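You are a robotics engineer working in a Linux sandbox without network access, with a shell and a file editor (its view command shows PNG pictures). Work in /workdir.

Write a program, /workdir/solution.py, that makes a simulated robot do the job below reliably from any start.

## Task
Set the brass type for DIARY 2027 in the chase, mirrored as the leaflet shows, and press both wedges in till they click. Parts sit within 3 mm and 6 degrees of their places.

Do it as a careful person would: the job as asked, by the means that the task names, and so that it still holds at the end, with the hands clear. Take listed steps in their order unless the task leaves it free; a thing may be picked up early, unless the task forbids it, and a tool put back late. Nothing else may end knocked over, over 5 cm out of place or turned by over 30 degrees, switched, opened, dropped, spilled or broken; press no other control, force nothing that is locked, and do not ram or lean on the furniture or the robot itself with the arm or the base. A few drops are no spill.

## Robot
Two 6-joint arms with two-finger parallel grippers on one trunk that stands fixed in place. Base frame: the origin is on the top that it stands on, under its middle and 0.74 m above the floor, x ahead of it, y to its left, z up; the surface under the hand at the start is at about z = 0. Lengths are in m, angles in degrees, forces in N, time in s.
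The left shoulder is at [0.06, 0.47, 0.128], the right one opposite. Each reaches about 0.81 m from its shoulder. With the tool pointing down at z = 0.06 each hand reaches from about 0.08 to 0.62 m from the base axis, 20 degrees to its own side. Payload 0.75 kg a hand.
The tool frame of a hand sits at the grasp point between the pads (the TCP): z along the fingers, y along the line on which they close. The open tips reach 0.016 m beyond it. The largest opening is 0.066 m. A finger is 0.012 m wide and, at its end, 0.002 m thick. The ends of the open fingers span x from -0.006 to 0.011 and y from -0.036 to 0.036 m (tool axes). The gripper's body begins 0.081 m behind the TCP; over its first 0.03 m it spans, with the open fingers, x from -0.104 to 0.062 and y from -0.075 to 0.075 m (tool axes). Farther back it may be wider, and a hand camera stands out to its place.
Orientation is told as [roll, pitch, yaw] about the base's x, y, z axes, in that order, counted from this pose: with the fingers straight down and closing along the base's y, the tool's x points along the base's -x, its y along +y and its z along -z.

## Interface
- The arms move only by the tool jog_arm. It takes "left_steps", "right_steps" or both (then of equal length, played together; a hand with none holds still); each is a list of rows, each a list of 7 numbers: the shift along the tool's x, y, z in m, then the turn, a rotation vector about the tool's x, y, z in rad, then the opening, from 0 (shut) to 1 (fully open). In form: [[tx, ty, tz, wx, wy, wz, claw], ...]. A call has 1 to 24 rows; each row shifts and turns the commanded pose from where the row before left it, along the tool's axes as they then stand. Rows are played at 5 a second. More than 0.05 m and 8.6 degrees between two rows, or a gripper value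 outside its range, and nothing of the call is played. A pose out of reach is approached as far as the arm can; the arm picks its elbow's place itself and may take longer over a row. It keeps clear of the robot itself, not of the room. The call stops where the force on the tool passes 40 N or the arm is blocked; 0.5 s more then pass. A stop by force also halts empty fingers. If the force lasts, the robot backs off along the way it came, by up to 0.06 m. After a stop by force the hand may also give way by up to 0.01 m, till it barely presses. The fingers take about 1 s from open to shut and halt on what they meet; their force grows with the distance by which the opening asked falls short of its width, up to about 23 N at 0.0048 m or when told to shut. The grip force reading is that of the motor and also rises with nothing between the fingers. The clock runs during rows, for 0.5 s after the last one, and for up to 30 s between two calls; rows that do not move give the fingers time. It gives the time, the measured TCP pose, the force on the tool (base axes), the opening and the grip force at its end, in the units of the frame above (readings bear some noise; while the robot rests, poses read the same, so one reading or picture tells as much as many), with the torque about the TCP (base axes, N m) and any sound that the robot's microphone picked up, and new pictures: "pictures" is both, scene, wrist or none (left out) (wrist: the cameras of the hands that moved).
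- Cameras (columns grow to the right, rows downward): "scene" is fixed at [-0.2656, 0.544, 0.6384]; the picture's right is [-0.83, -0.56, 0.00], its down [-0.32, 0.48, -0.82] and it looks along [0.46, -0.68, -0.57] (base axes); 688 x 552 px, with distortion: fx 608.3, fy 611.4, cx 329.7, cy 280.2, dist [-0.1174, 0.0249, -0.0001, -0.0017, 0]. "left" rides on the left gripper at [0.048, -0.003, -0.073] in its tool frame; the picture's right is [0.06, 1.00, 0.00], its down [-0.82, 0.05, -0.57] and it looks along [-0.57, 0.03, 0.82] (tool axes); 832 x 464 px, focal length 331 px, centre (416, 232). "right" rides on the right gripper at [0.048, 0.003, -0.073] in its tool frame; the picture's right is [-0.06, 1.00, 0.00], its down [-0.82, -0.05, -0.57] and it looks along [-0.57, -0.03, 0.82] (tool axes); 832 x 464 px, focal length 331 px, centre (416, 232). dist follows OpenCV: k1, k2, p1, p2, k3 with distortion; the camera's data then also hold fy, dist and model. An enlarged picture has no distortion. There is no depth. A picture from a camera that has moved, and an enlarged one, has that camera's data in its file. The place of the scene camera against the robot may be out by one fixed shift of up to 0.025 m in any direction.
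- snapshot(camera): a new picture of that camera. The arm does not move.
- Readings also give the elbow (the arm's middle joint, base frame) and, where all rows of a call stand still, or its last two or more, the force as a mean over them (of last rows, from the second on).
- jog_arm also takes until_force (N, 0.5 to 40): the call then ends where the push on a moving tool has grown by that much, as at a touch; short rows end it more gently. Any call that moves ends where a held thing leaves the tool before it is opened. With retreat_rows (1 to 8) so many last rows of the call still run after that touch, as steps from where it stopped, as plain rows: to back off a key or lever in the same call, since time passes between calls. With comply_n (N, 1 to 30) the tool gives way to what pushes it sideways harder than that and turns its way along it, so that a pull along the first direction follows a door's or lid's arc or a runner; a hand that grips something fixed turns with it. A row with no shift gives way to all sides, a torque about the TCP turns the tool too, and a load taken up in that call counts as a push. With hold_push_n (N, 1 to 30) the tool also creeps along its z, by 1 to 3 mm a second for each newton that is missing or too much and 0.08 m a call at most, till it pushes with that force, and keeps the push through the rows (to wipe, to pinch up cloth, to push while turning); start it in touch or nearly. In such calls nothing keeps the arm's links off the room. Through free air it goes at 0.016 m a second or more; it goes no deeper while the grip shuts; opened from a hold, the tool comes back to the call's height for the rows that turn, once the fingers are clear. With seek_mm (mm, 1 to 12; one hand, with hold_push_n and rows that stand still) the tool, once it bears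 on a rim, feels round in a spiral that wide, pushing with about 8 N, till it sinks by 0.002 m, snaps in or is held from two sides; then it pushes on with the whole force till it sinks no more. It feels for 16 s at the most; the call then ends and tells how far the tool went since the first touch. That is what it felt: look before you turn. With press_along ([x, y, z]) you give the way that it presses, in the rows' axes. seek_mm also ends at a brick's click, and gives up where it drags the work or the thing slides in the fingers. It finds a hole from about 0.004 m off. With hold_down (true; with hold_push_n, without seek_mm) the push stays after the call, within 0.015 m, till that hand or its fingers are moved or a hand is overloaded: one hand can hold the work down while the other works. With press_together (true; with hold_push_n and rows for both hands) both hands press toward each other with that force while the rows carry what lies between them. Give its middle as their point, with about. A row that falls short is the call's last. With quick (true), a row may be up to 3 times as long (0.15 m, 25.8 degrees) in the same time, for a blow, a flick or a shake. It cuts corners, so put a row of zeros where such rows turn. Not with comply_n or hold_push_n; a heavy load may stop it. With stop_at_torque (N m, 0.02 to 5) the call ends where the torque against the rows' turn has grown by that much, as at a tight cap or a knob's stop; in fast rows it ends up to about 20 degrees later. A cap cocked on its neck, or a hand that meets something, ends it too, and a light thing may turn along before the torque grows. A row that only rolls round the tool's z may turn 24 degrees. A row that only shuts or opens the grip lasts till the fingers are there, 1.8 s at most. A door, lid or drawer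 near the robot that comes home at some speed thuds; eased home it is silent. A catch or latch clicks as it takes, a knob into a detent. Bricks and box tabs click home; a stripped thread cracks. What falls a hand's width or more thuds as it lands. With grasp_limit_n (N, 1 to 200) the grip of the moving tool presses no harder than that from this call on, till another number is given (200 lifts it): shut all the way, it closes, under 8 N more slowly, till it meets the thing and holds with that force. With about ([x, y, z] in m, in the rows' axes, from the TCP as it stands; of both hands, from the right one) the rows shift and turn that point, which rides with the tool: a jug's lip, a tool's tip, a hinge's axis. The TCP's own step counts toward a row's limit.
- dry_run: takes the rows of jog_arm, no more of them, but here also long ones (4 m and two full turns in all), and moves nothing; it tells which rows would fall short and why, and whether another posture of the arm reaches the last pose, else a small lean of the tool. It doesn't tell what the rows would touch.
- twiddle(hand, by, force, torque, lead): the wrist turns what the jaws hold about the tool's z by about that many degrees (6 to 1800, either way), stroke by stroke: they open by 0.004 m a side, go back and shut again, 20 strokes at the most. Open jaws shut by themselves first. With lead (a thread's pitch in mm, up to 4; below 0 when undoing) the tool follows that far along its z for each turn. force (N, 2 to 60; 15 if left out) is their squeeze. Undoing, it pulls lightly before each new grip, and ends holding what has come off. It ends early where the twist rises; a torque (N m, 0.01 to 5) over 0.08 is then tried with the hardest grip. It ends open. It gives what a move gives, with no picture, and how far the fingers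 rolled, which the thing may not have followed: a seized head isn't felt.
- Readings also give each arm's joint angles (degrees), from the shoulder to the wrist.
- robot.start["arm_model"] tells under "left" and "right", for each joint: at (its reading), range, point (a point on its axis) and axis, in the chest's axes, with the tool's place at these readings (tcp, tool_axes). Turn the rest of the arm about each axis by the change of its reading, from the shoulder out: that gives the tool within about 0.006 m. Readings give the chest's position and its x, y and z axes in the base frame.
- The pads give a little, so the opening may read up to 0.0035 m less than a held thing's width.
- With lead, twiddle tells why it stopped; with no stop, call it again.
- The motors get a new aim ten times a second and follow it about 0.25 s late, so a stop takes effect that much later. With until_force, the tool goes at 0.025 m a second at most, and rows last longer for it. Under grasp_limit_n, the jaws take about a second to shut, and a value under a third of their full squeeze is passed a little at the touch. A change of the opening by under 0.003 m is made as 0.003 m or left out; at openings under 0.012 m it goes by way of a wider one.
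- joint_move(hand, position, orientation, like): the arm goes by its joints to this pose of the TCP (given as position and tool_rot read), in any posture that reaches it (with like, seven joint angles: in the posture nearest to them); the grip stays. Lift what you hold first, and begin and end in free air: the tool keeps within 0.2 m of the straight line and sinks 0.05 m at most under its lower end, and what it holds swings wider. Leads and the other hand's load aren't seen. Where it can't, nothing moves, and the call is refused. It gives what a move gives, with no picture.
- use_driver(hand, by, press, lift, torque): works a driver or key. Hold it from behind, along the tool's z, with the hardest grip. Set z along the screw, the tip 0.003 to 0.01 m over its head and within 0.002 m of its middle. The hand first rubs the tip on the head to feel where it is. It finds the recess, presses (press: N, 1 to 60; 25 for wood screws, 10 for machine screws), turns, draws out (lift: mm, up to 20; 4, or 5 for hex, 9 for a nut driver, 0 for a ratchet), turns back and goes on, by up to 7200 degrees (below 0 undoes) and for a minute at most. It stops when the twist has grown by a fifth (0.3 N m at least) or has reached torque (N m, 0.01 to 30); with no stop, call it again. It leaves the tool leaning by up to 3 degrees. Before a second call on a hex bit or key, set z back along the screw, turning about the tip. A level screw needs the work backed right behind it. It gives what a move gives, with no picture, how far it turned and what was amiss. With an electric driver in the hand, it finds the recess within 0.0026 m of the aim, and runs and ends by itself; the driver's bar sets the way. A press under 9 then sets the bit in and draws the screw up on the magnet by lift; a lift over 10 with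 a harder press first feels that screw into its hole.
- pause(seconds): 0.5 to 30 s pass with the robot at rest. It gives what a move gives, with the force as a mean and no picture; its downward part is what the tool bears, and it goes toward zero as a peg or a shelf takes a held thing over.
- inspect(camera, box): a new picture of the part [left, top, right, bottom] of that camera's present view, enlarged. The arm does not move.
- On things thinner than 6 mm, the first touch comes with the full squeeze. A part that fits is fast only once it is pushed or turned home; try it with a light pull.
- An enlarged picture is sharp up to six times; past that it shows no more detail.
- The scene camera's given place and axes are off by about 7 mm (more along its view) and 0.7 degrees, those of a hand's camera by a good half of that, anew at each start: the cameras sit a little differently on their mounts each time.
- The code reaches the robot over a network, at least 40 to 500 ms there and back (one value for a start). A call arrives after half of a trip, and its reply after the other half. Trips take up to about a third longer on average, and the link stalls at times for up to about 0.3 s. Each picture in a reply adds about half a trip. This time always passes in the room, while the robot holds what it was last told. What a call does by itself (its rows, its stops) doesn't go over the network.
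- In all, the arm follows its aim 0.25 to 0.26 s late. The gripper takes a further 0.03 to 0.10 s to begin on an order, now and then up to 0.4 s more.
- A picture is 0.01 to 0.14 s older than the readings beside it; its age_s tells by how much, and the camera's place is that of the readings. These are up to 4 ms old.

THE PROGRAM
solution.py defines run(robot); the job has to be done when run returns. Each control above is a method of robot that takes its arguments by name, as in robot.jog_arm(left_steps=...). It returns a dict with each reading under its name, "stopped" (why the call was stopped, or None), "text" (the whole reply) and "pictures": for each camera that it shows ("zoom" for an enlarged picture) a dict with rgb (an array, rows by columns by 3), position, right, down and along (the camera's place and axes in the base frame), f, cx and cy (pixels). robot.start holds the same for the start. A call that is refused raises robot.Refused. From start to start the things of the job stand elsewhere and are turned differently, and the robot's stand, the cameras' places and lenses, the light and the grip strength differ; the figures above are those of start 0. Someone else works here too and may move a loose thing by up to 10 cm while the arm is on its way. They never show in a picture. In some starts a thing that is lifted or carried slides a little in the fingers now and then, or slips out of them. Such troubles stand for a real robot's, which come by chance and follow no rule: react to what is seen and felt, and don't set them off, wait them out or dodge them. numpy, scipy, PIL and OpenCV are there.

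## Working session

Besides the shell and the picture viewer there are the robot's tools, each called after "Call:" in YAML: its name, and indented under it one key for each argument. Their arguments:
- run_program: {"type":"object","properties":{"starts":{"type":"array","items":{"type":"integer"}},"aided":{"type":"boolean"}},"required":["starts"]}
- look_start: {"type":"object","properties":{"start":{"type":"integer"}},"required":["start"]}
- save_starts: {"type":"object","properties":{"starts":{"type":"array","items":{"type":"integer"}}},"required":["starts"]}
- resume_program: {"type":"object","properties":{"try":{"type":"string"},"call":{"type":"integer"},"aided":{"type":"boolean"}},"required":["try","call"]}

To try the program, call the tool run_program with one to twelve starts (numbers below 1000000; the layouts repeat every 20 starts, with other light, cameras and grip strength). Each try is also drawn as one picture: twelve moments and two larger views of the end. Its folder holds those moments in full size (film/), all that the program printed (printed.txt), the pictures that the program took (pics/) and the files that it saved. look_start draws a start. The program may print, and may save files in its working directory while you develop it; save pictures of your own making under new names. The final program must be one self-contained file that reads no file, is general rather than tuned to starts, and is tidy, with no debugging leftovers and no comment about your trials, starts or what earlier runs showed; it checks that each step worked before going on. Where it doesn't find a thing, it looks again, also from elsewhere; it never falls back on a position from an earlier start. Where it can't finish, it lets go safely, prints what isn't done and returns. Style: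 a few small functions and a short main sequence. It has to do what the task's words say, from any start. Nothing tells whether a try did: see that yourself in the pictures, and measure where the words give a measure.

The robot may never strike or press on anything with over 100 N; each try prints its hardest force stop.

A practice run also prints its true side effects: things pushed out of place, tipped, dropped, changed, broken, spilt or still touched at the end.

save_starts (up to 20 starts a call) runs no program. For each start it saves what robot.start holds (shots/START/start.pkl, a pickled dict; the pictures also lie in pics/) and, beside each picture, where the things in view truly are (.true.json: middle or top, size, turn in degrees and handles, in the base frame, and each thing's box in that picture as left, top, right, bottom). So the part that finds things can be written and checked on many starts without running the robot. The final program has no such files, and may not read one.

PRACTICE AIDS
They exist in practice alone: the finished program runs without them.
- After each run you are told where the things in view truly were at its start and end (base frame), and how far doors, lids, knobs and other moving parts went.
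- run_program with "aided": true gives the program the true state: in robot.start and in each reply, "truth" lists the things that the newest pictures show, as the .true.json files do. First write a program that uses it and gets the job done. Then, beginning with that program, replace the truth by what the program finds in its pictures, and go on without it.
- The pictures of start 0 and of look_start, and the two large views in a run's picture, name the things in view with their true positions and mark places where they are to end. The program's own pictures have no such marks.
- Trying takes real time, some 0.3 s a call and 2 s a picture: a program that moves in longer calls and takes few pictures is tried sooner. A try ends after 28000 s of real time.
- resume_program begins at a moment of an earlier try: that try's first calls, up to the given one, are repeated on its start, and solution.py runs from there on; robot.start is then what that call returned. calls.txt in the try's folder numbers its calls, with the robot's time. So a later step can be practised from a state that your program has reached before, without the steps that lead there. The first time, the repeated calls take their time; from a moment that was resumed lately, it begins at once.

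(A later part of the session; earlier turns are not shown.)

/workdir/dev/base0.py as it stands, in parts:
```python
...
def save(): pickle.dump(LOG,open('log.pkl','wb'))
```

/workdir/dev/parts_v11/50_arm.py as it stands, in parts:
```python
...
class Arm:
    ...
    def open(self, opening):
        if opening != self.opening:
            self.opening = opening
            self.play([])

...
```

View /workdir/runs/034_start143/film.png

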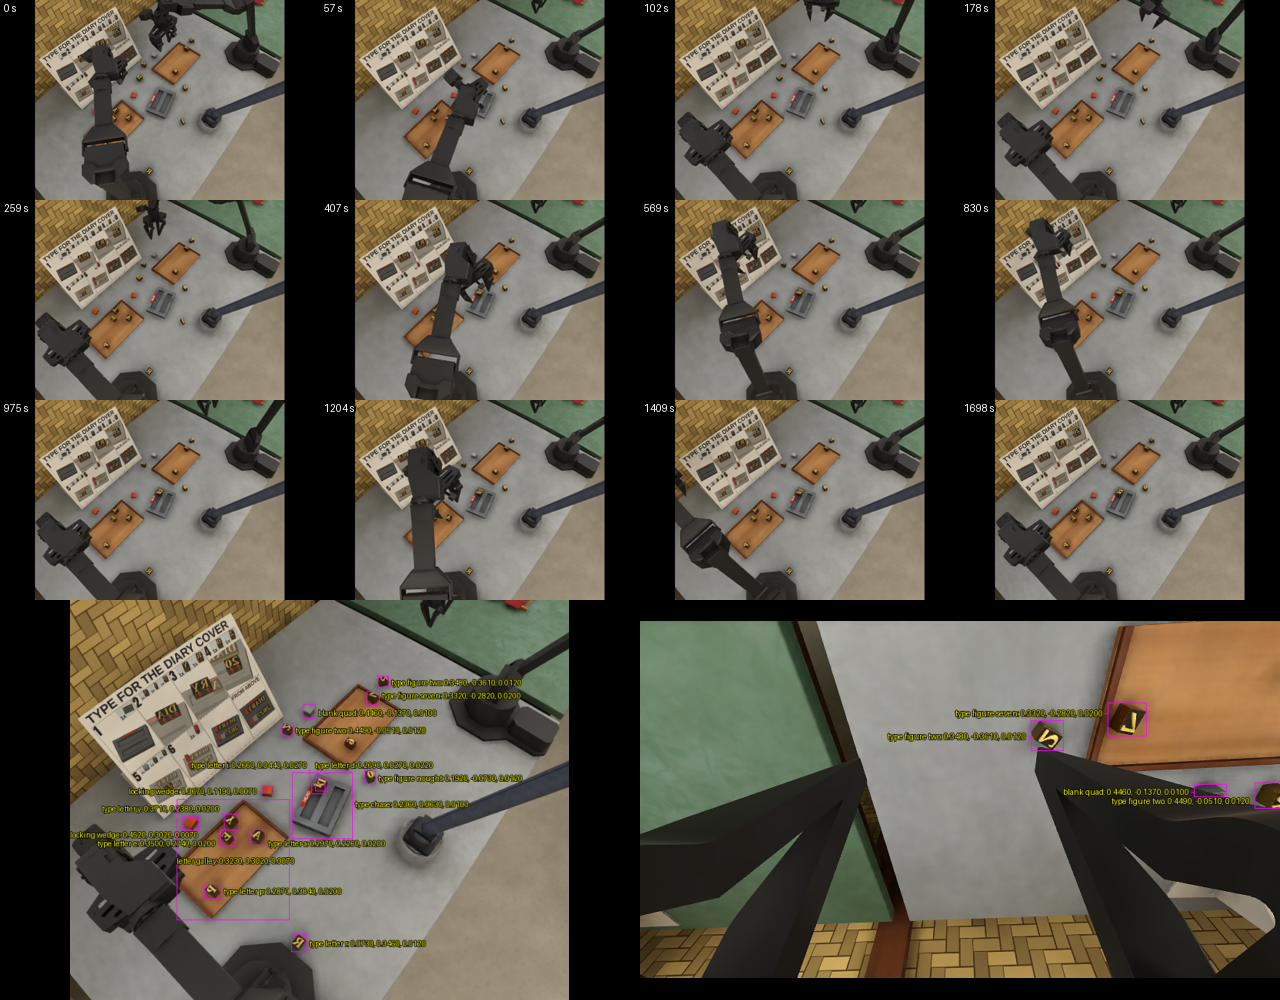

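```bash
cd /workdir && ls parts dev | head -120 && wc -l parts/*.py && sed -n 1440,2027p solution.py
```

```text
dev:
an1.py
an10.py
an11.py
an12.py
an13.py
an2.py
an3.py
an4.py
an5.py
an6.py
an7.py
an8.py
an9.py
base0.py
base1.py
build.py
calib.pkl
chasefits.pkl
chasefits2.pkl
ed.py
final_v1.py
glyphims.pkl
glyphs.pkl
kin0.py
lint.py
lo.py
load.py
logging.inc
ls.py
m.py
m2.py
measure.py
mkglyphs.py
mkstate.py
p_back.py
p_drop.py
p_dry.py
p_dry2.py
p_exam.py
p_knock.py
p_mix.py
p_moved.py
p_press.py
p_ramp.py
p_steer.py
p_survey.py
parts_v1
parts_v10
parts_v11
parts_v2
parts_v3
parts_v4
parts_v5
parts_v6
parts_v7
parts_v8
parts_v9
plot.py
selfhits.pkl
state.inc
t1.py
t10.py
t11.py
t12.py
t13.py
t14.py
t15.py
t16.py
t17.py
t18.py
t19.py
t2.py
t20.py
t21.py
t22.py
t23.py
t24.py
t25.py
t26.py
t27.py
t28.py
t29.py
t3.py
t30.py
t31.py
t32.py
t33.py
t34.py
t35.py
t36.py
t37.py
t38.py
t39.py
t4.py
t40.py
t41.py
t42.py
t43.py
t44.py
t45.py
t46.py
t47.py
t48.py
t49.py
t5.py
t50.py
t51.py
t52.py
t53.py
t54.py
t55.py
t56.py
t57.py
t58.py
t59.py
t6.py
t60.py
t61.py
t62.py
    13 parts/00_head.py
    63 parts/10_geometry.py
    34 parts/15_faces.py
   110 parts/20_shapes.py
   131 parts/30_fit.py
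    52 parts/40_kinematics.py
   112 parts/45_room.py
   195 parts/50_arm.py
    94 parts/60_chase.py
    60 parts/62_plan_view.py
   151 parts/64_pieces.py
   194 parts/70_bench.py
   142 parts/72_examine.py
   127 parts/80_plan.py
   301 parts/85_handle.py
   103 parts/87_fallen.py
   162 parts/90_main.py
  2044 total


def cost_to_go(setting, stops):
    """For each arm and grip, the cost of reaching the seat with it: at once, or by up to two more stops."""
    for _ in range(2):
        setting = np.minimum(setting, (20 + stops + (stops + setting).min((1, 2), keepdims=True)).min(0))
    return setting


def plan(bench, piece, seat, play, regrasp_cost):
    """Gives an arm, a grip, and either the seat or a pose on the table from which the seat is easier to reach."""
    name, grips, blocks = piece.name, grips_for(piece.name), bench.blocks(piece)
    seats = [seat @ twin for twin in SHAPES[name].twins]
    taking = taking_prices(bench, piece, play)
    setting = np.array([prices(bench, name, bench.chase @ one, blocks, np.abs(grips[:, 1, 1]) > 0.9)
                        + [blindness(arm, shift(z=POISED) @ one @ grips) for arm in bench.arms] for one in seats])
    twin, side, k = np.unravel_index(np.argmin(taking + setting), setting.shape)
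    best = (taking + setting).min(), Move(bench.arms[side], grips[k], play, seat=seats[twin], stop=None)
    if best[0] < regrasp_cost:
        return best[1]
    places = free_places(bench, piece)
    rough = np.array([prices(bench, name, place) for place in places])
    onward = cost_to_go(setting.min(0), rough)

    def total(place, here):
        detour = regrasp_cost + 2 * norm(place[:3, 3] - bench.chase[:3, 3])
        return detour + (taking + here).min() + (here + onward).min()

    for cost, place, here in sorted(zip(map(total, places, rough), places, rough), key=lambda option: option[0])[:150]:
        if cost + 1 >= best[0]:
            break
        here = prices(bench, name, place, blocks, np.isfinite(taking) | (here + onward < (here + onward).min() + 25))
        side, k = np.unravel_index(np.argmin(taking + here), here.shape)
        if total(place, here) < best[0]:
            best = total(place, here), Move(bench.arms[side], grips[k], play, seat=None, stop=place)
    return best[1] if best[0] < np.inf else None


# ---------------------------------------------------------------- taking pieces and putting them down

AHEAD = (416, 135)


def carried(arm):
    return arm.grip() @ arm.in_hand


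def holding(arm):
    """Tells whether the fingers stand as far apart as the held piece is wide."""
    return abs(arm.width + MM - span(arm.held.name, inverse(arm.in_hand))) < 3.5 * MM


def see_held(bench, arm, view):
    """Measures how the held piece sits between the fingers; a slide is believed only where it fits clearly better."""
    def fit(reach, along, about):
        axes = np.kron(np.eye(2), arm.mount[:3, :3])
        prior = axes.T @ np.diag(1 / np.array([along, 0.4 * MM, along, DEG, about, DEG]) ** 2) @ axes
        return fit_shape(view, SHAPES[arm.held.name], inverse(arm.mount) @ arm.in_hand, reach, prior, boxes, 100)

    boxes = surroundings(bench, view, piece_at(arm.held.name, carried(arm), 0))
    steady, slid = fit(2.5 * MM, 0.7 * MM, 0.6 * DEG), fit(9 * MM, 4 * MM, 10 * DEG)
    best = slid if slid.score > 1.15 * steady.score else steady
    if best.score < 0.22 or not holding(arm):
        raise Trouble(f"the {arm.held.name} is not seen between the fingers")
    arm.in_hand = arm.mount @ best.pose


def come_down_on(bench, arm, piece, grip, play):
    """Takes a last look at a piece and brings the fingers round it, opened wider than it by some play."""
    arm.open(span(piece.name, grip) + play)
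    bench.travel(arm, arm.solve(piece.pose @ grip @ shift(z=-HOVER)))
    view = close_up(arm, piece.pose[:3, 3])
    found = polish(bench, view, piece, surroundings(bench, view, piece))
    moved, turned = gap_between(piece.pose, found.pose)
    if not believable(found) or moved > 8 * MM or turned > 12 * DEG:
        raise Trouble(f"the {piece.name} does not lie as it did")
    piece.pose = found.pose
    arm.settle(piece.pose @ grip @ shift(z=-18 * MM), 2 * MM)
    arm.settle(piece.pose @ grip)


def pick(bench, arm, piece, grip, play):
    come_down_on(bench, arm, piece, grip, play)
    in_hand = pose(inverse(grip)[:3, :3], apply(inverse(arm.grip()), piece.pose[:3, 3]) * [1, 0, 1])
    arm.open(0)
    arm.held, arm.in_hand = piece, in_hand
    bench.loose = [other for other in bench.loose if other is not piece]
    squeeze = span(piece.name, grip) - arm.width
    if not holding(arm):
        bench.loose.append(let_go(arm))
        raise Trouble(f"the fingers did not close on the {piece.name}")
    if piece.name != "quad":
        bench.squeezes.append(squeeze)
    elif abs(squeeze - np.median(bench.squeezes) - 0.35 * MM) > 0.6 * MM:
        bench.loose.append(let_go(arm))
        piece.pose, piece.known = piece.pose @ turn(Z, 90 * DEG), abs(squeeze) < 2.5 * MM and abs(grip[2, 1]) < 0.5
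        raise Trouble("the quad's width shows that it lies the other way round")
    arm.slide(shift(z=HOVER) @ arm.grip())
    see_held(bench, arm, arm.look(2, AHEAD))


def let_go(arm):
    """Opens the fingers and backs off; gives the piece, with the pose in which it was left."""
    piece, piece.pose = arm.held, carried(arm)
    arm.held = None
    arm.open(max(arm.width + MM, span(piece.name, inverse(arm.in_hand))) + PLAY)
    arm.slide(arm.grip() @ shift(z=-HOVER))
    return piece


def put_down(bench, arm, place):
    bench.travel(arm, arm.solve(shift(z=HOVER) @ place @ inverse(arm.in_hand)))
    with contextlib.suppress(Trouble):
        see_held(bench, arm, arm.look(2, AHEAD))
    arm.settle(shift(z=8 * MM) @ place @ inverse(arm.in_hand), 2 * MM)
    arm.slide(shift(z=-0.5 * MM) @ place @ inverse(arm.in_hand), 2 * MM, free=False)
    bench.loose.append(let_go(arm))


# ---------------------------------------------------------------- setting pieces in the chase

TILT, ASIDE, DIPPED = 9 * DEG, 4 * MM, 9.7 * MM


def see_chase(bench, arm, view, unsure):
    """Measures from close by where the chase lies; tells whether enough of it was seen."""
    blocks = bench.pieces() + ([block(carried(arm), SHAPES[arm.held.name].half)] if arm.held else [])
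    fit = fit_shape(view, SHAPES["chase"], inverse(view.camera) @ level(bench.chase), 2 * unsure + MM,
                    doubt(view, unsure, 0.8 * MM, 0.3 * DEG, unsure / 0.07), occluders(view, blocks), 80)
    seen = fit.score > min(0.14 + 0.001 * fit.seen, 0.3) and fit.seen > 9
    if seen:
        bench.chase = view.camera @ fit.pose
    return seen


def sight(bench, arm, zoom=2, unsure=0.7 * MM):
    view = arm.look(zoom, AHEAD)
    see_held(bench, arm, view)
    return see_chase(bench, arm, view, unsure)


def misplacement(bench, arm, place):
    """How far the held piece is from a pose in the chase's frame."""
    return step_between(place, inverse(bench.chase) @ carried(arm))


def cocked(place, side, aside, height, tilt=TILT):
    """A pose over a place in a slot, with the piece's edge on one side raised and the piece shifted that way."""
    foot = shift(*place[:2, 3], SLOT_FLOOR)
    return shift(0, side * aside, height) @ foot @ turn(X, side * tilt) @ inverse(foot) @ place


def grip_for(bench, arm, place):
    """The grip's pose that puts the held piece at a pose in the chase's frame."""
    grip = bench.chase @ place @ inverse(arm.in_hand)
    if leeway(arm.solve(grip)) < -1 * DEG:
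        raise Trouble(f"the {arm.held.name} has turned too far in the fingers")
    return grip


def easier_side(bench, arm, seat):
    def cost(side):
        grip = bench.chase @ cocked(seat, side, ASIDE, POISED) @ inverse(arm.in_hand)
        return effort(arm, grip[None])[0] + hazard(arm, grip, arm.width, bench.blocks()), -arm.spare(arm.solve(grip))

    return min((1, -1), key=cost)


def vantage(bench, arm, place):
    """Joint angles, high over a pose in the chase's frame, from which the camera sees the chase past the fingers."""
    offsets = np.array(list(itertools.product(range(-60, 61, 30), (-30, 0, 30), [48]))) * MM
    grips = np.array([shift(*offset) for offset in offsets]) @ place @ inverse(arm.in_hand)
    joints = arm.solve(bench.chase @ grips)
    barred = (arm.spare(joints) < 0) | (clearance(arm, joints, bench.blocks()) < 5 * MM)
    return joints[np.argmin(blindness(arm, grips) + 10 * norm(offsets[:, :2], axis=1) + 10 * barred)]


def line_up(bench, arm, place):
    """Brings the held piece, by sight, to just above the rim over a pose in the chase's frame."""
    bench.travel(arm, vantage(bench, arm, place))
    seen = sight(bench, arm, 1.6, 3 * MM)
    arm.settle(grip_for(bench, arm, shift(z=30 * MM) @ place), 2 * MM)
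    if not (sight(bench, arm, 2, 1 * MM if seen else 3 * MM) or seen):
        raise Trouble("the chase is not where it was")
    for _ in range(3):
        arm.settle(grip_for(bench, arm, shift(z=POISED) @ place))
        sight(bench, arm)
        error = misplacement(bench, arm, shift(z=POISED) @ place)
        if np.all(np.abs(error) < [1.5 * MM, 1.5 * MM, 2 * MM, 1.5 * DEG, 1.5 * DEG, 1.2 * DEG]):
            break


def lower(bench, arm, place, side, height):
    """Dips the piece's low edge into the slot, moves it up to the wall, and rights it on the way down."""
    def move(*where):
        arm.slide(grip_for(bench, arm, cocked(place, side, *where)), 1.5 * MM, free=False)
        return misplacement(bench, arm, place)[2]

    for deeper in (0, 1.5 * MM, 3 * MM):
        if move(ASIDE, DIPPED - deeper) < DIPPED + 0.6 * MM:
            break
    for beyond in (2 * MM, 3 * MM, 4 * MM):
        move(-beyond, DIPPED - 0.7 * MM)
        reached = move(-0.7 * MM, 5 * MM, 0.7 * TILT)
        if not 7.3 * MM < reached < 10.3 * MM:
            break
    if reached > 7.3 * MM:
        return False
    move(0, height, 0)
    sight(bench, arm)
    error = misplacement(bench, arm, shift(z=height) @ place)
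    return error[2] < 3 * MM + height and abs(error[1]) < 2.5 * MM and norm(error[3:]) < 12 * DEG


def slide_home(bench, arm, seat):
    for beyond in np.array([1, 2.5, 4]) * MM:
        arm.slide(grip_for(bench, arm, shift(beyond, 0, 0.7 * MM) @ seat), 1.5 * MM, free=False)
        if misplacement(bench, arm, seat)[0] > -0.6 * MM:
            break


def insert(bench, arm, seat, room):
    """Lowers the held piece a little short of its seat, elsewhere at each attempt, and slides it home."""
    wedge, side = arm.held.name == "wedge", easier_side(bench, arm, seat)
    arm.held.earlier_clicks = bench.clicks()
    for gap in np.array([0.2, 1.5, -0.5]) * MM if wedge else room + np.array([4, 6.5, 3]) * MM:
        line_up(bench, arm, cocked(shift(-gap) @ seat, side, ASIDE, 0))
        if lower(bench, arm, shift(-gap) @ seat, side, 3 * MM if wedge else 1 * MM):
            break
        arm.slide(shift(z=HOVER) @ arm.grip(), free=False)
    else:
        raise Trouble(f"the {arm.held.name} does not go into its slot")
    if not wedge:
        slide_home(bench, arm, seat)
    piece = let_go(arm)
    bench.loose.append(piece)
    confirm(bench, arm, piece, seat)


def seated(bench, view, piece, seat):
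    """Measures a piece that was just set; gives how far it stands short of its seat, or None if it isn't in it.

    The I is narrower than the fingers, so it may stand further off until the next type pushes it home.
    """
    before = bench.chase
    see_chase(bench, view.arm, view, 2 * MM)
    place = bench.chase @ inverse(before) @ piece.pose
    boxes = surroundings(bench, view, piece)
    found = max((polish(bench, view, piece_at(piece.name, guess, 0), boxes, 3)
                 for guess in (bench.chase @ seat, place, place @ turn(Z, np.pi))), key=lambda fit: fit.evidence)
    piece.pose = found.pose
    in_chase = inverse(bench.chase) @ found.pose
    error = min((step_between(seat @ twin, in_chase) for twin in SHAPES[piece.name].twins), key=norm)
    piece.known = found.merit > 0.3
    allowed = np.array([7 if piece.name == "I" else 4, 4, 4]) * MM
    if piece.known and np.all(np.abs(error[:3]) < allowed) and norm(error[3:]) < 10 * DEG:
        return max(-error[0], 0)


def confirm(bench, arm, piece, seat):
    """Counts a piece as placed once it is seen in its seat, if need be from a second viewpoint."""
    short = seated(bench, arm.look(1.8, AHEAD), piece, seat)
    if short is None:
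        spot = (bench.chase @ seat)[:3, 3]
        short = seated(bench, close_up(approach(bench, spot) or arm, spot, 0.2), piece, seat)
    if short is None:
        bench.dropped.add(piece.name)
        bench.shaken = set(LINES)
        raise Trouble(f"the {piece.name} does not sit in its place")
    for other in bench.row(seat[1, 3]):
        pushed = max(other.short - short, 0)
        other.pose, other.short = shift(pushed) @ other.pose, other.short - pushed
    piece.pose, piece.short = shift(-short) @ seat, short
    bench.loose = [other for other in bench.loose if other is not piece]
    bench.placed.append(piece)
    bench.tackled.clear()


def poise(bench, spot, stroke=0.0):
    """Brings shut fingers, by sight, over a spot in the chase's frame; gives the arm and the grip at that spot."""
    grips = np.array([shift(*spot) @ turn(Z, yaw * DEG) @ turn(X, roll * DEG) @ turn(Y, pitch * DEG) @ pose(DOWN)
                      for yaw in range(0, 360, 15) for roll in (-8, 0, 8) for pitch in (-16, -8, 0, 8, 16)])
    costs = np.array([np.maximum(effort(arm, bench.chase @ grips), effort(arm, bench.chase @ shift(stroke) @ grips))
                      + blindness(arm, grips) for arm in bench.arms])
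    side, k = np.unravel_index(costs.argmin(), costs.shape)
    arm = bench.arms[side]
    arm.open(0)
    for height in (HOVER, 12 * MM):
        bench.travel(arm, arm.solve(shift(z=height) @ bench.chase @ grips[k]))
        if not see_chase(bench, arm, arm.look(1.6, AHEAD), 2 * MM):
            raise Trouble("the chase is not where it was")
    arm.settle(shift(z=7 * MM) @ bench.chase @ grips[k])
    return arm, bench.chase @ grips[k]


def close_line(bench, line):
    """Pushes the pieces of a line together again, with shut fingers that come in over the rim."""
    last = bench.row(line)[-1]
    start = np.array([-SLOT_END - 12 * MM, line, RIM + 3.5 * MM])
    arm, grip = poise(bench, start, last.pose[0, 3] - start[0])
    path = np.array([shift(*bench.chase[:3, 0] * x) for x in np.arange(0, 2 * SLOT_END, MM)]) @ grip
    touch = np.argmax(hand_clearance(path, 0, [block(bench.chase @ last.pose, SHAPES[last.name].half)]) < -MM)
    arm.settle(grip)
    arm.slide(path[touch], 3 * MM, free=False)
    left_over = gap_between(arm.grip(), path[touch])[0]
    arm.slide(shift(z=HOVER) @ path[touch - 10], free=False)
    arm.open(FULL_OPENING)
    if left_over > 7 * MM:
        raise Trouble("the line does not close up")


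def lock(bench):
    """Presses the wedge that was set last down with shut fingers, harder and harder till it clicks."""
    wedge = bench.placed[-1]
    if bench.clicks() > wedge.earlier_clicks:
        return
    arm, grip = poise(bench, wedge.pose[:3, 3] + Z * SHAPES["wedge"].half[2])
    arm.slide(shift(z=1.5 * MM) @ grip, 2 * MM, free=False)
    for force in range(4, 45, 4):
        grip[2, 3] = arm.grip()[2, 3]
        arm.push(grip, -force * Z)
        if bench.clicks() > wedge.earlier_clicks or norm(arm.force) > 34:
            break
    arm.push(grip, 0.1 * Z)
    arm.slide(shift(z=HOVER) @ grip, free=False)
    if bench.clicks() == wedge.earlier_clicks:
        raise Trouble("a wedge did not click")


# ---------------------------------------------------------------- pieces that have fallen on the chase

PLAN = np.stack(np.meshgrid(np.arange(-78, 78), np.arange(-56, 56), 33), -1)[:, :, 0] * MM


def as_set(bench, view):
    """Masks of where a picture should show the set faces, the tops of their types, their brass, and red."""
    faces, tops, brass, red = np.zeros((4,) + view.free.shape, np.float32)
    to_camera, prior = inverse(view.camera) @ bench.chase, doubt(view, 2 * MM, 0.5 * MM, 0.5 * DEG, 2 * DEG)
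    view.fill(red, apply(to_camera, rectangle(-33, 33, 34, 50, 20) * MM), 1)
    for piece in bench.placed:
        shape = SHAPES[piece.name]
        place = fit_shape(view, shape, to_camera @ piece.pose, 5 * MM, prior).pose
        body = apply(place, corners(-shape.half - 2 * MM, shape.half + 2 * MM))
        if piece.name == "wedge":
            view.fill(red, body, 1)
        if piece.name in FACES:
            view.fill(brass, body, 1)
            view.fill(tops, apply(place, corners(-shape.half, shape.half)[1::2]), 1)
            rings = [apply(place, np.insert(points, 2, 11.5, axis=1) * MM) for points in shape.rings]
            cv2.fillPoly(faces, [np.int32(16 * view.pixel(points)) for points in rings], 1, shift=4)
    return faces, tops, brass, red


def oddness(bench, view):
    """High where a picture of the chase shows brass or red that isn't set, or other faces than were set."""
    faces, tops, brass, red = as_set(bench, view)
    shine = view.brass * view.smooth[..., 1]
    lit = np.clip(2 * shine / (np.percentile(np.r_[shine[faces * view.free > 0], 0], 70) + 1) - 0.7, 0, 1)
    unlike = 2.5 * np.abs(cv2.GaussianBlur(lit - faces, (0, 0), view.f / view.camera[2, 3] * MM))
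    return np.float32((np.where(tops, unlike, view.brass * (1 - brass)) + view.red * (1 - red)) * view.free)


def odd_spot(bench, target):
    """Looks at a part of the chase; gives the middle of what does not belong on it, or None."""
    view = (approach(bench, target) or bench.busy).look(1.6)
    if not see_chase(bench, view.arm, view, 2 * MM):
        raise Trouble("the chase is not where it was")
    pixels = view.pixel(apply(inverse(view.camera) @ bench.chase, PLAN))
    odd = cv2.GaussianBlur(sample(oddness(bench, view), pixels), (0, 0), 6)
    if odd.max() > 0.35:
        near = norm(PLAN - PLAN.reshape(-1, 3)[odd.argmax()], axis=2) < 22 * MM
        pixel = pixels[near & (odd > 0.5 * odd.max())].mean(0)
        return view.on_plane(pixel, bench.floor(view.on_plane(pixel, 40 * MM)) + 14 * MM)


def plain_grip(bench, arms, points, blocks):
    """The arm, grip and opening, at the lowest handy one of some points, whose fingers are free till they are shut."""
    axes = [turn(Z, heading(bench.chase) + yaw * DEG) @ turn(Y, pitch * DEG) @ pose(DOWN)
            for yaw in range(0, 360, 30) for pitch in range(-30, 31, 15)]
    grips = np.array([shift(*point) @ one for point in points for one in axes])
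    best = np.inf, None
    for arm, opening in itertools.product(arms, (54 * MM, 40 * MM)):
        for grip, cost in zip(grips, effort(arm, grips) + grips[:, 2, 3] / (3 * MM) - opening / (15 * MM)):
            if cost < best[0]:
                cost += max(hazard(arm, grip, opening * part, blocks) for part in (0, 0.5, 1))
                best = min(best, (cost, (arm, grip, opening)), key=lambda option: option[0])
    if not best[1]:
        raise Trouble("no hand can take a piece from where it lies")
    return best[1]


def fish_out(bench, piece):
    """Pinches a piece that lies askew or hemmed in and lets it go on the open table; tells whether it got one."""
    blocks, points = bench.blocks(piece), [(*piece.pose[:2, 3], z * MM) for z in (4, 14, 24, 30, 37)]
    arm, grip, opening = plain_grip(bench, bench.arms, points, blocks)
    _, release, _ = plain_grip(bench, [arm], [spot + 14 * MM * Z for spot in free_spots(bench, piece)], blocks)
    arm.open(opening)
    bench.travel(arm, arm.solve(grip @ shift(z=-HOVER)))
    arm.settle(grip @ shift(z=-22 * MM), 2 * MM)
    arm.slide(grip, 3 * MM, free=False)
    arm.open(0)
    arm.slide(shift(z=HOVER) @ grip)
    caught = arm.width > 5 * MM
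    if caught:
        bench.loose = [other for other in bench.loose if other is not piece]
        piece.pose = shift(*release[:3, 3])
        arm.held, arm.in_hand = piece, inverse(release) @ piece.pose
        put_down(bench, arm, piece.pose)
    arm.open(FULL_OPENING)
    return caught


def clear_chase(bench, name):
    """Takes a dropped piece off the chase for as long as one is seen there."""
    for x in (30 * MM, -30 * MM):
        for _ in range(3):
            spot = odd_spot(bench, apply(bench.chase, [x, 0, RIM]))
            spot = None if spot is None else odd_spot(bench, spot)
            if spot is None:
                break
            piece = piece_at(name, shift(*spot), 2)
            bench.loose = [other for other in bench.loose
                           if other.name not in (name, "brass") or not together(other, piece)]
            if any(together(other, piece) for other in bench.loose):
                break
            bench.loose = [other for other in bench.loose if not bench.on_chase(other.pose[:3, 3])] + [piece]
            if not fish_out(bench, piece):
                break


# ---------------------------------------------------------------- the job

def candidates(bench, name, tried):
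    """The loose pieces that may be the one named, the likeliest first."""
    named = sorted((piece for piece in bench.loose if piece.name == name), key=lambda piece: -piece.merit)
    unread = [piece for piece in bench.loose if piece.name == "brass" and name in FACES]
    return [piece for piece in named + unread if not any(together(piece, other) for other in tried)]


def find(bench, name):
    """Gives a loose piece of this name, just measured; looks round again for one that is not where it was."""
    for piece in bench.loose:
        if piece.known and piece.name == name:
            piece.known = False
            return piece
    if name in bench.dropped:
        clear_chase(bench, name)
    tried = []
    closer = dict(distance=0.33, across=(0.12, 0.44), along=np.arange(-0.05, 0.7, 0.1))
    for pattern in (None, dict(across=(0.27,)), closer):
        if pattern:
            survey(bench, name == "quad", **pattern)
        while candidates(bench, name, tried):
            guess = candidates(bench, name, tried)[0]
            arm = approach(bench, guess.pose[:3, 3])
            if arm:
                view = arm.look(1.6)
                take_stock(bench, [view])
                if name == "quad":
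                    home_in(bench, view, guess)
            for piece in candidates(bench, name, tried):
                if arm and together(piece, guess) and examine(bench, arm, piece, name):
                    bench.loose = [other for other in bench.loose if other is piece or not other.name == name == "quad"]
                    return piece
            tried.append(guess)
            bench.loose = [piece for piece in bench.loose if piece is not guess or name != "quad"]
    raise Trouble(f"the {name} can't be found")


def look_round(bench):
    """Lists what lies on the table; the grey quad is hard to tell from afar, so it is made sure of at once."""
    survey(bench)
    with contextlib.suppress(Trouble):
        find(bench, "quad")


def next_seat(bench, name, line):
    """Where a piece belongs, in the chase's frame, and how far its neighbour stands short of its own seat."""
    half, row = SHAPES[name].half, bench.row(line)
    end = SLOT_END - sum(2 * SHAPES[piece.name].half[0] for piece in row)
    x = 0.3 * MM - SLOT_END + half[0] if name == "wedge" else end - half[0]
    return shift(x, line, SLOT_FLOOR + half[2]), row[-1].short if row else 0


def keeps_failing(bench, piece):
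    """Counts the attempts at a piece in one pose; at every third it had better be moved first."""
    earlier = sum(together(piece, other) and alike(piece.name, piece.pose, other.pose) for other in bench.tackled)
    bench.tackled.append(piece_at(piece.name, piece.pose, 0))
    return earlier % 3 == 2


def set_piece(bench, name, line):
    """Brings a piece to its seat, by way of the table where no one grip serves for both."""
    seat, room = next_seat(bench, name, line)
    for regrasp_cost in (2.7, 5, 8, 12):
        piece = find(bench, name)
        move = plan(bench, piece, seat, PLAY, regrasp_cost) or plan(bench, piece, seat, PLAY / 2, regrasp_cost)
        if not move or keeps_failing(bench, piece):
            fish_out(bench, piece)
            continue
        if line in bench.shaken and not bench.on_chase(piece.pose[:3, 3]):
            bench.shaken.remove(line)
            if bench.row(line):
                close_line(bench, line)
        pick(bench, move.arm, piece, move.grip, move.play)
        if move.seat is not None:
            return insert(bench, move.arm, move.seat, room)
        put_down(bench, move.arm, move.stop)
    raise Trouble(f"no grip brings the {name} to its seat")


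def free_hand(bench):
    """Lifts the working hand clear and puts back what it holds, or notes where that has fallen."""
    arm = bench.busy
    if not arm.synced:
        arm.sync()
    spot = arm.grip()[:3, 3]
    if spot[2] < 60 * MM:
        arm.slide(shift(z=HOVER) @ arm.grip(), free=False)
    if arm.held and norm(spot - bench.chase[:3, 3]) < 0.16:
        bench.shaken = set(LINES)
    if arm.held and holding(arm):
        put_down(bench, arm, arm.held.pose)
    elif arm.held:
        bench.loose.append(piece_at(arm.held.name, shift(*spot[:2], bench.floor(spot) + 12 * MM), 2))
        bench.dropped.add(arm.held.name)
        arm.held = None
    arm.open(FULL_OPENING)


def glimpse_chase(bench, arm):
    """Finds the chase by its label or, where that is covered, by its edges."""
    for view in chase_views(bench, arm):
        fit = spot_chase(view)
        if fit:
            bench.chase = level(view.camera @ fit.pose)
        if see_chase(bench, arm, view, 3 * MM) or fit:
            return
    raise Trouble("the chase can't be found")


def find_chase_again(bench, arm):
    """Looks for the chase until a look that is aimed at it finds it there."""
    for _ in range(3):
        before = bench.chase
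        glimpse_chase(bench, arm)
        if gap_between(before, bench.chase)[0] < 8 * MM:
            break


def persist(bench, step, *details):
    """Does a step; after a trouble it frees the hand, finds the chase again and starts the step afresh.

    A ValueError counts as a trouble too: it comes from a search for the best of no options.
    """
    for attempt in range(7):
        try:
            if attempt and bench.busy:
                free_hand(bench)
                if step is not calibrate:
                    find_chase_again(bench, bench.busy)
            return step(bench, *details)
        except (Trouble, ValueError) as trouble:
            print("Trouble:", trouble)
    raise Trouble("the same step went wrong too often")


def withdraw(bench):
    with contextlib.suppress(Trouble):
        free_hand(bench)
    with contextlib.suppress(Trouble):
        bench.park(bench.busy)


def run(robot):
    bench = Bench(robot)
    todo = [("find the chase", calibrate), ("look round the table", look_round)]
    todo += [(f"set the {name}", set_piece, name, line) for line, names in LINES.items() for name in names]
    for which, line in zip(("upper", "lower"), LINES):
        todo += [(f"set the {which} wedge", set_piece, "wedge", line), (f"press the {which} wedge", lock)]
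    try:
        while todo:
            persist(bench, *todo[0][1:])
            todo.pop(0)
    except Trouble:
        print("Not done:", ", ".join(step[0] for step in todo))
    if bench.busy:
        withdraw(bench)
```

```bash
cd /workdir && ls runs/034_start143/pics | grep png | sed -n 55,90p; cat dev/build.py
```

```text
202_zoom.png
204_zoom.png
206_zoom.png
210_zoom.png
212_zoom.png
214_zoom.png
216_zoom.png
218_zoom.png
220_zoom.png
226_zoom.png
228_zoom.png
230_zoom.png
232_zoom.png
235_zoom.png
237_zoom.png
240_zoom.png
242_zoom.png
244_zoom.png
246_zoom.png
249_zoom.png
251_zoom.png
253_zoom.png
255_zoom.png
259_zoom.png
261_zoom.png
266_zoom.png
268_zoom.png
270_zoom.png
272_zoom.png
274_zoom.png
276_zoom.png
283_zoom.png
285_zoom.png
287_zoom.png
289_zoom.png
291_zoom.png
import glob,re,sys
src=''.join(open(f).read() for f in sorted(glob.glob('/workdir/parts/*.py')))
if not sys.argv[1:]: src=re.sub(r'(?m)^ *note\(.*\n','',src)
for extra in sys.argv[1:]: src+='\n\n'+open(extra).read()
open('/workdir/solution.py','w').write(src)
compile(src,'solution.py','exec'); print(len(src.splitlines()),'lines')
```

```bash
cd /workdir && python - <<'E'
from PIL import Image, ImageDraw
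import glob,re
fs=sorted(glob.glob('runs/034_start143/pics/*_zoom.png'))
n=lambda f:int(re.search(r'/(\d+)_',f).group(1))
sel=[f for f in fs if 132<=n(f)<=178]
print([n(f) for f in sel])
W,H=416,232
im=Image.new('RGB',(W*4,H*((len(sel)+3)//4)))
for i,f in enumerate(sel):
    a=Image.open(f).convert('RGB'); a.thumbnail((W,H)); ImageDraw.Draw(a).text((4,4),str(n(f)),fill=(255,255,0))
    im.paste(a,((i%4)*W,(i//4)*H))
im.save('/tmp/sheet143.png')
E
cat parts/70_bench.py parts/72_examine.py
```

```text
[]


# ---------------------------------------------------------------- looking round the bench

class Bench:
    """The two arms and what is known of the things before them."""

    def __init__(self, robot):
        self.robot, self.arms = robot, [Arm(robot, "left"), Arm(robot, "right")]
        self.chase, self.busy, self.staggers = None, None, itertools.cycle((0, 0.04, -0.03))
        self.loose, self.placed, self.trays, self.squeezes = [], [], [], []
        self.dropped, self.shaken, self.tackled = set(), set(), []
        self.unseen = [block(np.eye(4), [1, 1, 0.035])]
        self.leaflet, self.wall = leaflet_blocks(shift(0.44), 0.45), 0.68

    def clicks(self):
        return sum(arm.clicks for arm in self.arms)

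    def blocks(self, without=None):
        return self.solids(without) + base_margins()

    def solids(self, without=None):
        blocks = fixtures() + self.unseen + self.leaflet + [block(shift(self.wall + 0.1), [0.105, 1, 1])]
        blocks += [item for tray in self.trays for item in tray_blocks(tray)]
        if self.chase is not None:
            blocks += chase_blocks(self.chase)
        return blocks + self.pieces(without)

    def pieces(self, without=None):
        """Boxes round the pieces; the poses of those that are set count from the chase."""
        return [block(frame @ piece.pose, SHAPES[piece.name].half)
                for frame, group in ((np.eye(4), self.loose), (self.chase, self.placed))
                for piece in group if piece is not without]

    def row(self, line):
        return [piece for piece in self.placed if piece.pose[1, 3] * line > 0]

    def on_chase(self, spot):
        return np.all(np.abs(apply(inverse(self.chase), spot)[:2]) < CHASE_HALF[:2])

    def floor(self, spot):
        """The height of what a piece at this spot would rest on."""
        for piece in self.placed:
            half, offset = SHAPES[piece.name].half, apply(inverse(self.chase @ piece.pose), spot)
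            if offset[2] > half[2] and np.all(np.abs(offset[:2]) < half[:2]):
                return spot[2] - offset[2] + half[2]
        if self.on_chase(spot):
            x, y = np.abs(apply(inverse(self.chase), spot)[:2])
            return self.chase[2, 3] + (SLOT_FLOOR if x < SLOT_END and abs(y - SLOT_SIDE) < 7 * MM else RIM)
        inside = any(np.all(np.abs(apply(inverse(tray), spot)[:2]) < [0.125, 0.075]) for tray in self.trays)
        return 8 * MM * inside

    def room(self, spots, without=None):
        """How far spots on the table or in a tray are from anything that stands up from there."""
        standing = [item for item in self.blocks(without) if item.pose[2, 3] + item.half[2] + item.radius > 10 * MM]
        return distances(np.c_[spots[:, :2], np.full(len(spots), 10 * MM)], 0, standing, 0.1)

    def open_ground(self, spot):
        """Tells whether a loose piece could lie at a spot; on the chase it can only after a drop."""
        taken = [block(self.chase, [*CHASE_HALF[:2], 0.1])]
        if self.dropped:
            taken = [block(self.chase @ shift(y=42 * MM), [28 * MM, 0, 24 * MM])]
            taken += [block(self.chase @ piece.pose, SHAPES[piece.name].half - 3 * MM) for piece in self.placed]
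        gap = distances(np.array([[*spot[:2], max(spot[2], 15 * MM)]]), 0, fixtures()[1:] + self.leaflet + taken)[0]
        return -0.1 < spot[0] < self.wall - 35 * MM and abs(spot[1]) < 0.65 and gap > 5 * MM

    def travel(self, arm, joints):
        """Takes an arm to joint angles through free air, with the other arm out of its way."""
        if self.busy not in (None, arm):
            self.park(self.busy)
        self.busy = arm
        if not arm.synced:
            arm.sync()
        for aim in route(arm, joints, self.blocks()):
            arm.sweep(aim, 1.0 if arm.held else 1.4)

    def park(self, arm):
        self.travel(arm, arm.solve(pose(DOWN, [0.28, 0.46 * arm.side, 0.2])))
        self.busy = None


def chase_blocks(chase):
    bars = [block(chase @ shift((x0 + x1) / 2, (y0 + y1) / 2), [(x1 - x0) / 2, (y1 - y0) / 2, RIM])
            for x0, x1, y0, y1 in CHASE_BARS]
    return bars + [block(chase, CHASE_HALF)]


def leaflet_blocks(foot, half_width=0.215):
    """The leaflet leans back from its lower edge, which runs along the y axis of `foot`."""
    return [block(foot @ turn(Y, 27 * DEG) @ shift(0.045, 0, 0.15), [0.05, half_width, 0.155]),
            block(foot @ shift(0.18, 0, 0.05), [0.1, half_width, 0.05])]


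def tray_blocks(tray):
    rims = [block(tray @ shift(x, y, 7 * MM), half) for sign in (1, -1)
            for x, y, half in ((sign * 0.122, 0, [4 * MM, 0.075, 7 * MM]), (0, sign * 0.072, [0.125, 4 * MM, 7 * MM]))]
    return rims + [block(tray @ shift(z=4 * MM), [0.125, 0.075, 4 * MM])]


def viewpoints(bench, arm, target, distance, yaws=range(0, 360, 15), rolls=range(-30, 31, 10)):
    """Joint angles from which an arm can look at a target, and how slanting each look is."""
    yaw, roll, pitch = np.radians(list(itertools.product(yaws, rolls, range(-30, 50, 7)))).T
    grips = arm.aimed(target, distance, spin(2, yaw) @ spin(0, roll) @ spin(1, pitch) @ DOWN)
    joints = arm.solve(grips)
    slant = np.arccos(unit((grips @ arm.mount)[:, :3, 3] - target)[:, 2])
    keep = (arm.spare(joints) > 2 * DEG) & (slant < 48 * DEG)
    if keep.any():
        keep[keep] = clearance(arm, joints[keep], bench.blocks()) > 12 * MM
    return joints[keep], slant[keep]


def overview(bench, arm, target, distance=0.4, yaws=(0,)):
    """A wide picture of a band of the table, or None where the arm can't get one."""
    joints, slant = viewpoints(bench, arm, np.array(target), distance, yaws)
    if len(joints):
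        bench.travel(arm, joints[np.argmin(slant)])
        return arm.look(1.6)


def chase_views(bench, arm):
    """Wide pictures of where the chase was last seen, and then of the table, band by band."""
    looks = [] if bench.chase is None else [(bench.chase[:3, 3], 0.3, range(-90, 91, 30))]
    looks += [((x, y * arm.side, 0.02), 0.35) for y in (0.06, 0.3) for x in (0.24, 0.15, 0.33, 0.42, 0.06, 0.51)]
    return filter(None, (overview(bench, arm, *look) for look in looks))


def first_sighting(bench, arm):
    for view in chase_views(bench, arm):
        fit = spot_chase(view)
        if fit:
            return view, fit
    raise Trouble(f"the {arm.name} hand's camera does not find the chase")


def level(place):
    return shift(*place[:2, 3]) @ turn(Z, heading(place))


def tour_chase(bench, arm):
    """Looks at the chase from many postures, refining the arm's calibration on the way."""
    sightings = [first_sighting(bench, arm)]
    views = [sightings[0][0]]
    bench.chase = level(views[0].camera @ sightings[0][1].pose)
    for distance in itertools.islice(itertools.cycle((0.27, 0.21, 0.24)), 14):
        joints, slant = viewpoints(bench, arm, apply(bench.chase, [0, 0.015, 0.02]), distance)
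        novelty = np.min([norm((joints - view.joints) * [1, 1.5, 1.5, 1.5, 1.5, 0.5], axis=1) for view in views], 0)
        bench.travel(arm, joints[np.argmax(novelty - 1.2 * slant ** 2 - 0.12 * norm(joints - arm.joints, axis=1))])
        views.append(arm.look(1.6))
        if len(views) in (2, 5):
            locate_fingers(arm, views)
        fit = spot_chase(views[-1], 0.3)
        if fit:
            sightings.append((views[-1], fit))
            bench.chase, errors = solve_offsets([arm], sightings, bench.chase)
            if (errors < 4).sum() >= 7:
                return [sighting for sighting, error in zip(sightings, errors) if error < 8]
    raise Trouble(f"the {arm.name} arm's views of the chase do not agree")


def calibrate(bench):
    """Calibrates both arms on the chase; a last look by the first arm shows whether it has lain still meanwhile."""
    bench.park(bench.arms[1])
    sightings = [sighting for arm in bench.arms for sighting in tour_chase(bench, arm)]
    sightings.append(first_sighting(bench, bench.arms[0]))
    bench.chase, errors = solve_offsets(bench.arms, sightings, bench.chase)
    note("calibrated", np.round(errors, 1))
    if np.percentile(errors, 70) > 6 or errors[-1] > 10:
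        raise Trouble("the two arms' views of the chase do not agree")


def survey_views(bench, distance=0.4, across=(0.27,), along=(0.03, 0.14, 0.25, 0.36, 0.47, 0.58)):
    """Wide pictures of the table, band by band; the bands lie differently from one search to the next."""
    arms, along = sorted(bench.arms, key=lambda arm: arm is not bench.busy), np.add(along, next(bench.staggers))
    views = [overview(bench, arm, (x, y * arm.side, 0.015), distance) for arm in arms for y in across for x in along]
    return [view for view in views if view]


def take_stock(bench, views):
    """Renews the list of loose pieces where the views show the table."""
    fresh = distinct(piece for view in views for piece in spot_wedges(bench, view) + spot_types(bench, view))
    unseen = [piece for piece in bench.loose
              if piece.name == "quad" or not any(view.shows(piece.pose[:3, 3], 22 * MM) for view in views)]
    bench.loose = fresh + [piece for piece in unseen if not any(together(piece, other) for other in fresh)]


def survey(bench, for_quad=True, **pattern):
    views = survey_views(bench, **pattern)
    if bench.unseen:
        foot = spot_leaflet(views)
        bench.leaflet = bench.leaflet if foot is None else leaflet_blocks(foot)
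        bench.trays, bench.wall, bench.unseen = spot_trays(views), spot_wall(views), []
    take_stock(bench, views)
    if for_quad:
        bench.loose += spot_quads(bench, views, bench.loose)[:3]


# ---------------------------------------------------------------- examining a piece

QUAD_EVIDENCE = 7


def occluders(view, blocks):
    return [(inverse(view.camera) @ item.pose, -item.half, item.half) for item in blocks]


def surroundings(bench, view, piece):
    """The boxes that may hide parts of a piece: its neighbours and the bars of the chase."""
    near = [item for item in bench.pieces(piece) + chase_blocks(bench.chase)
            if norm(item.pose[:3, 3] - piece.pose[:3, 3]) < 0.08]
    return occluders(view, [block(item.pose, item.half - 0.7 * MM) for item in near])


def laid_flat(bench, view, name, place):
    """Two poses in which a piece rests on one of its sides, with its middle or its top at the same pixel."""
    axis = np.abs(place[2, :3]).argmax()
    up, half = place[:3, axis] * np.sign(place[2, axis]), SHAPES[name].half[axis]
    for rise in (0, half):
        pixel = view.pixel(apply(inverse(view.camera), place[:3, 3] + rise * up))
        spot = view.on_plane(pixel, bench.floor(place[:3, 3]) + half + rise)
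        yield pose(rotation_of(np.cross(up, Z)) @ place[:3, :3], spot - rise * Z)


def may_lean(bench, place):
    """Tells whether anything stands near enough to a piece to prop it up."""
    itself = min(bench.loose, key=lambda piece: gap_between(piece.pose, place)[0], default=None)
    return bench.room(place[None, :3, 3], itself)[0] < 19 * MM


def fit_piece(bench, view, name, guess, boxes):
    """Fits a piece as resting flat, or as leaning on something where that is clearly better."""
    shape, to_camera = SHAPES[name], inverse(view.camera)
    loosely = doubt(view, 10 * MM, 4 * MM, 10 * DEG, 12 * DEG)
    resting = doubt(view, 4 * MM, 2 * MM, 0.5 * DEG, 10 * DEG)
    free = fit_shape(view, shape, to_camera @ guess, 11 * MM, loosely, boxes, 120)
    flat = max((fit_shape(view, shape, to_camera @ place, 3 * MM, resting, boxes)
                for place in laid_flat(bench, view, name, view.camera @ free.pose)), key=lambda fit: fit.score)
    better = flat.score < 0.88 * free.score and flat.score * flat.seen < free.score * free.seen
    fit = free if better and may_lean(bench, view.camera @ free.pose) else flat
    found = piece_at(name, view.camera @ fit.pose, fit.score)
    found.evidence = (fit.score - 0.2) * fit.seen * (1 if fit is flat else 0.85)
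    if name in FACES:
        relief = np.concatenate([np.linspace(a, b, 6) for a, b in ring(shape.rings[0])])
        pixels = view.pixel(apply(fit.pose, np.c_[relief, np.full(len(relief), 10.8)] * MM))[None]
        redness, yellowness = sample(view.redness, pixels), sample(view.yellowness, pixels)
        found.evidence += 15 * np.mean((redness < 0.24) & (yellowness - redness > 0.25))
    if name == "quad" and not grey_on_top(view, found.pose):
        found.merit = found.evidence = 0
    return found


def polish(bench, view, piece, boxes, rounds=8):
    """Fits a piece again and again from slightly shaken poses, and keeps the best."""
    rng = np.random.default_rng(0)
    best = fit_piece(bench, view, piece.name, piece.pose, boxes)
    for _ in range(rounds):
        guess = nudge(best.pose, rng.normal(0, [3 * MM, 3 * MM, 3 * MM, 10 * DEG, 10 * DEG, 6 * DEG]))
        best = max(best, fit_piece(bench, view, piece.name, guess, boxes), key=lambda fit: fit.evidence)
    return best


def home_in(bench, view, quad):
    """Searches round a guess at the quad's place, since from afar a rim or shadow beside it can be taken for it."""
    spots = [quad.pose[:3, 3] + [x, y, 0] for x, y in itertools.product(np.linspace(-32, 32, 6) * MM, repeat=2)]
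    guesses = [shift(*spot[:2], bench.floor(spot + Z) + 10 * MM) @ turn(Z, yaw * DEG)
               for spot in spots for yaw in (0, 22, 45, 68)]
    best = max((fit_piece(bench, view, "quad", guess, ()) for guess in guesses), key=lambda fit: fit.evidence)
    if best.evidence > QUAD_EVIDENCE:
        quad.pose = best.pose
        bench.loose = [piece for piece in bench.loose if piece is quad or not together(piece, quad)]


def believable(found):
    """Less of a fit will do for a type that lies on its side, whose face hardly shows."""
    return found.merit > (0.17 if found.name in FACES and found.pose[2, 2] < 0.7 else 0.26)


def approach(bench, spot, earlier=()):
    """Brings a camera close to a spot, from another side than the earlier views; gives its arm, or None."""
    options = []
    for arm, distance in itertools.product(bench.arms, (0.19, 0.26)):
        joints, slant = viewpoints(bench, arm, spot, distance, range(0, 360, 30), (-20, 0, 20))
        sights = unit((arm.grip(joints) @ arm.mount)[:, :3, 3] - spot)
        novelty = np.min([norm(sights - unit(view.camera[:3, 3] - spot), axis=1) for view in earlier] or [0], 0)
        costs = (np.abs(slant - 0.3) - 2 * novelty + 4 * distance + 0.05 * norm(joints - arm.joints, axis=1)
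                 + norm(spot - arm.shoulder) + 0.1 * (arm is not bench.busy))
        options += [(cost, arm, angles) for cost, angles in zip(costs, joints)]
    if not options:
        return None
    _, arm, joints = min(options, key=lambda option: option[0])
    bench.travel(arm, joints)
    return arm


def close_up(arm, spot, width=0.13):
    ahead = apply(inverse(arm.grip() @ arm.mount), spot)
    zoom = np.clip(arm.frame[0] * ahead[2] / arm.focal / width, 2, 6)
    return arm.look(zoom, ahead[:2] / ahead[2] * arm.focal + arm.frame / 2)


def leaders(rivals, totals):
    """The few best rivals that differ from one another, and their evidence."""
    order = np.argsort(-totals)
    order = [k for n, k in enumerate(order)
             if not any(alike(rivals[k].name, rivals[k].pose, rivals[j].pose, 30 * DEG) for j in order[:n])]
    return [rivals[k] for k in order[:5]], totals[order[:5]]


def examine(bench, arm, piece, name):
    """Tells whether a piece is the one named, and if so measures its pose, looking from more sides while in doubt."""
    spot = piece.pose[:3, 3]
    views = [close_up(arm, spot)]
    tilts = [np.eye(4)]
    if may_lean(bench, piece.pose):
        tilts += [shift(z=5 * MM) @ turn(axis, 25 * DEG) for axis in (X, -X, Y, -Y)]
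    guesses = [piece.pose] if piece.name in FACES else [shift(*spot[:2], bench.floor(spot)) @ tilt @ posture
                                                        for tilt in tilts for posture in postures(name)]
    boxes = surroundings(bench, views[0], piece)
    rivals = [fit_piece(bench, views[0], name, guess, boxes) for guess in guesses]
    rivals, totals = leaders(rivals, np.array([rival.evidence for rival in rivals]))
    totals[:] = 0
    while True:
        fits = [polish(bench, views[-1], rival, boxes) for rival in rivals]
        rivals = [max(fit, rival, key=lambda one: one.evidence) for fit, rival in zip(fits, rivals)]
        rivals, totals = leaders(rivals, totals + [fit.evidence for fit in fits])
        note("   examine", name, views[-1].number, np.round(totals, 1), np.round([r.merit for r in rivals],2), show(rivals[0].pose))
        faint = totals[0] < len(views) * (QUAD_EVIDENCE if name == "quad" else 3)
        if len(rivals) == 1 or totals[0] - totals[1] > 4 or faint or len(views) == 4:
            break
        views.append(close_up(approach(bench, spot, views) or arm, spot))
        boxes = surroundings(bench, views[-1], piece)
    best = rivals[0]
    doubtful = name == "quad" and (faint or best.merit < 0.42)
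    if doubtful or not (believable(best) and bench.open_ground(best.pose[:3, 3])):
        return False
    piece.name, piece.pose = name, best.pose
    return TrueTraceback (most recent call last):
    fh = fp.fileno()
         ^^^^^^^^^
AttributeError: '_idat' object has no attribute 'fileno'

During handling of the above exception, another exception occurred:

Traceback (most recent call last):
  File "<stdin>", line 12, in <module>
ValueError: cannot write empty image
```

View /tmp/sheet143.png

```text
The path /tmp/sheet143.png does not exist. Please provide a valid path.
```

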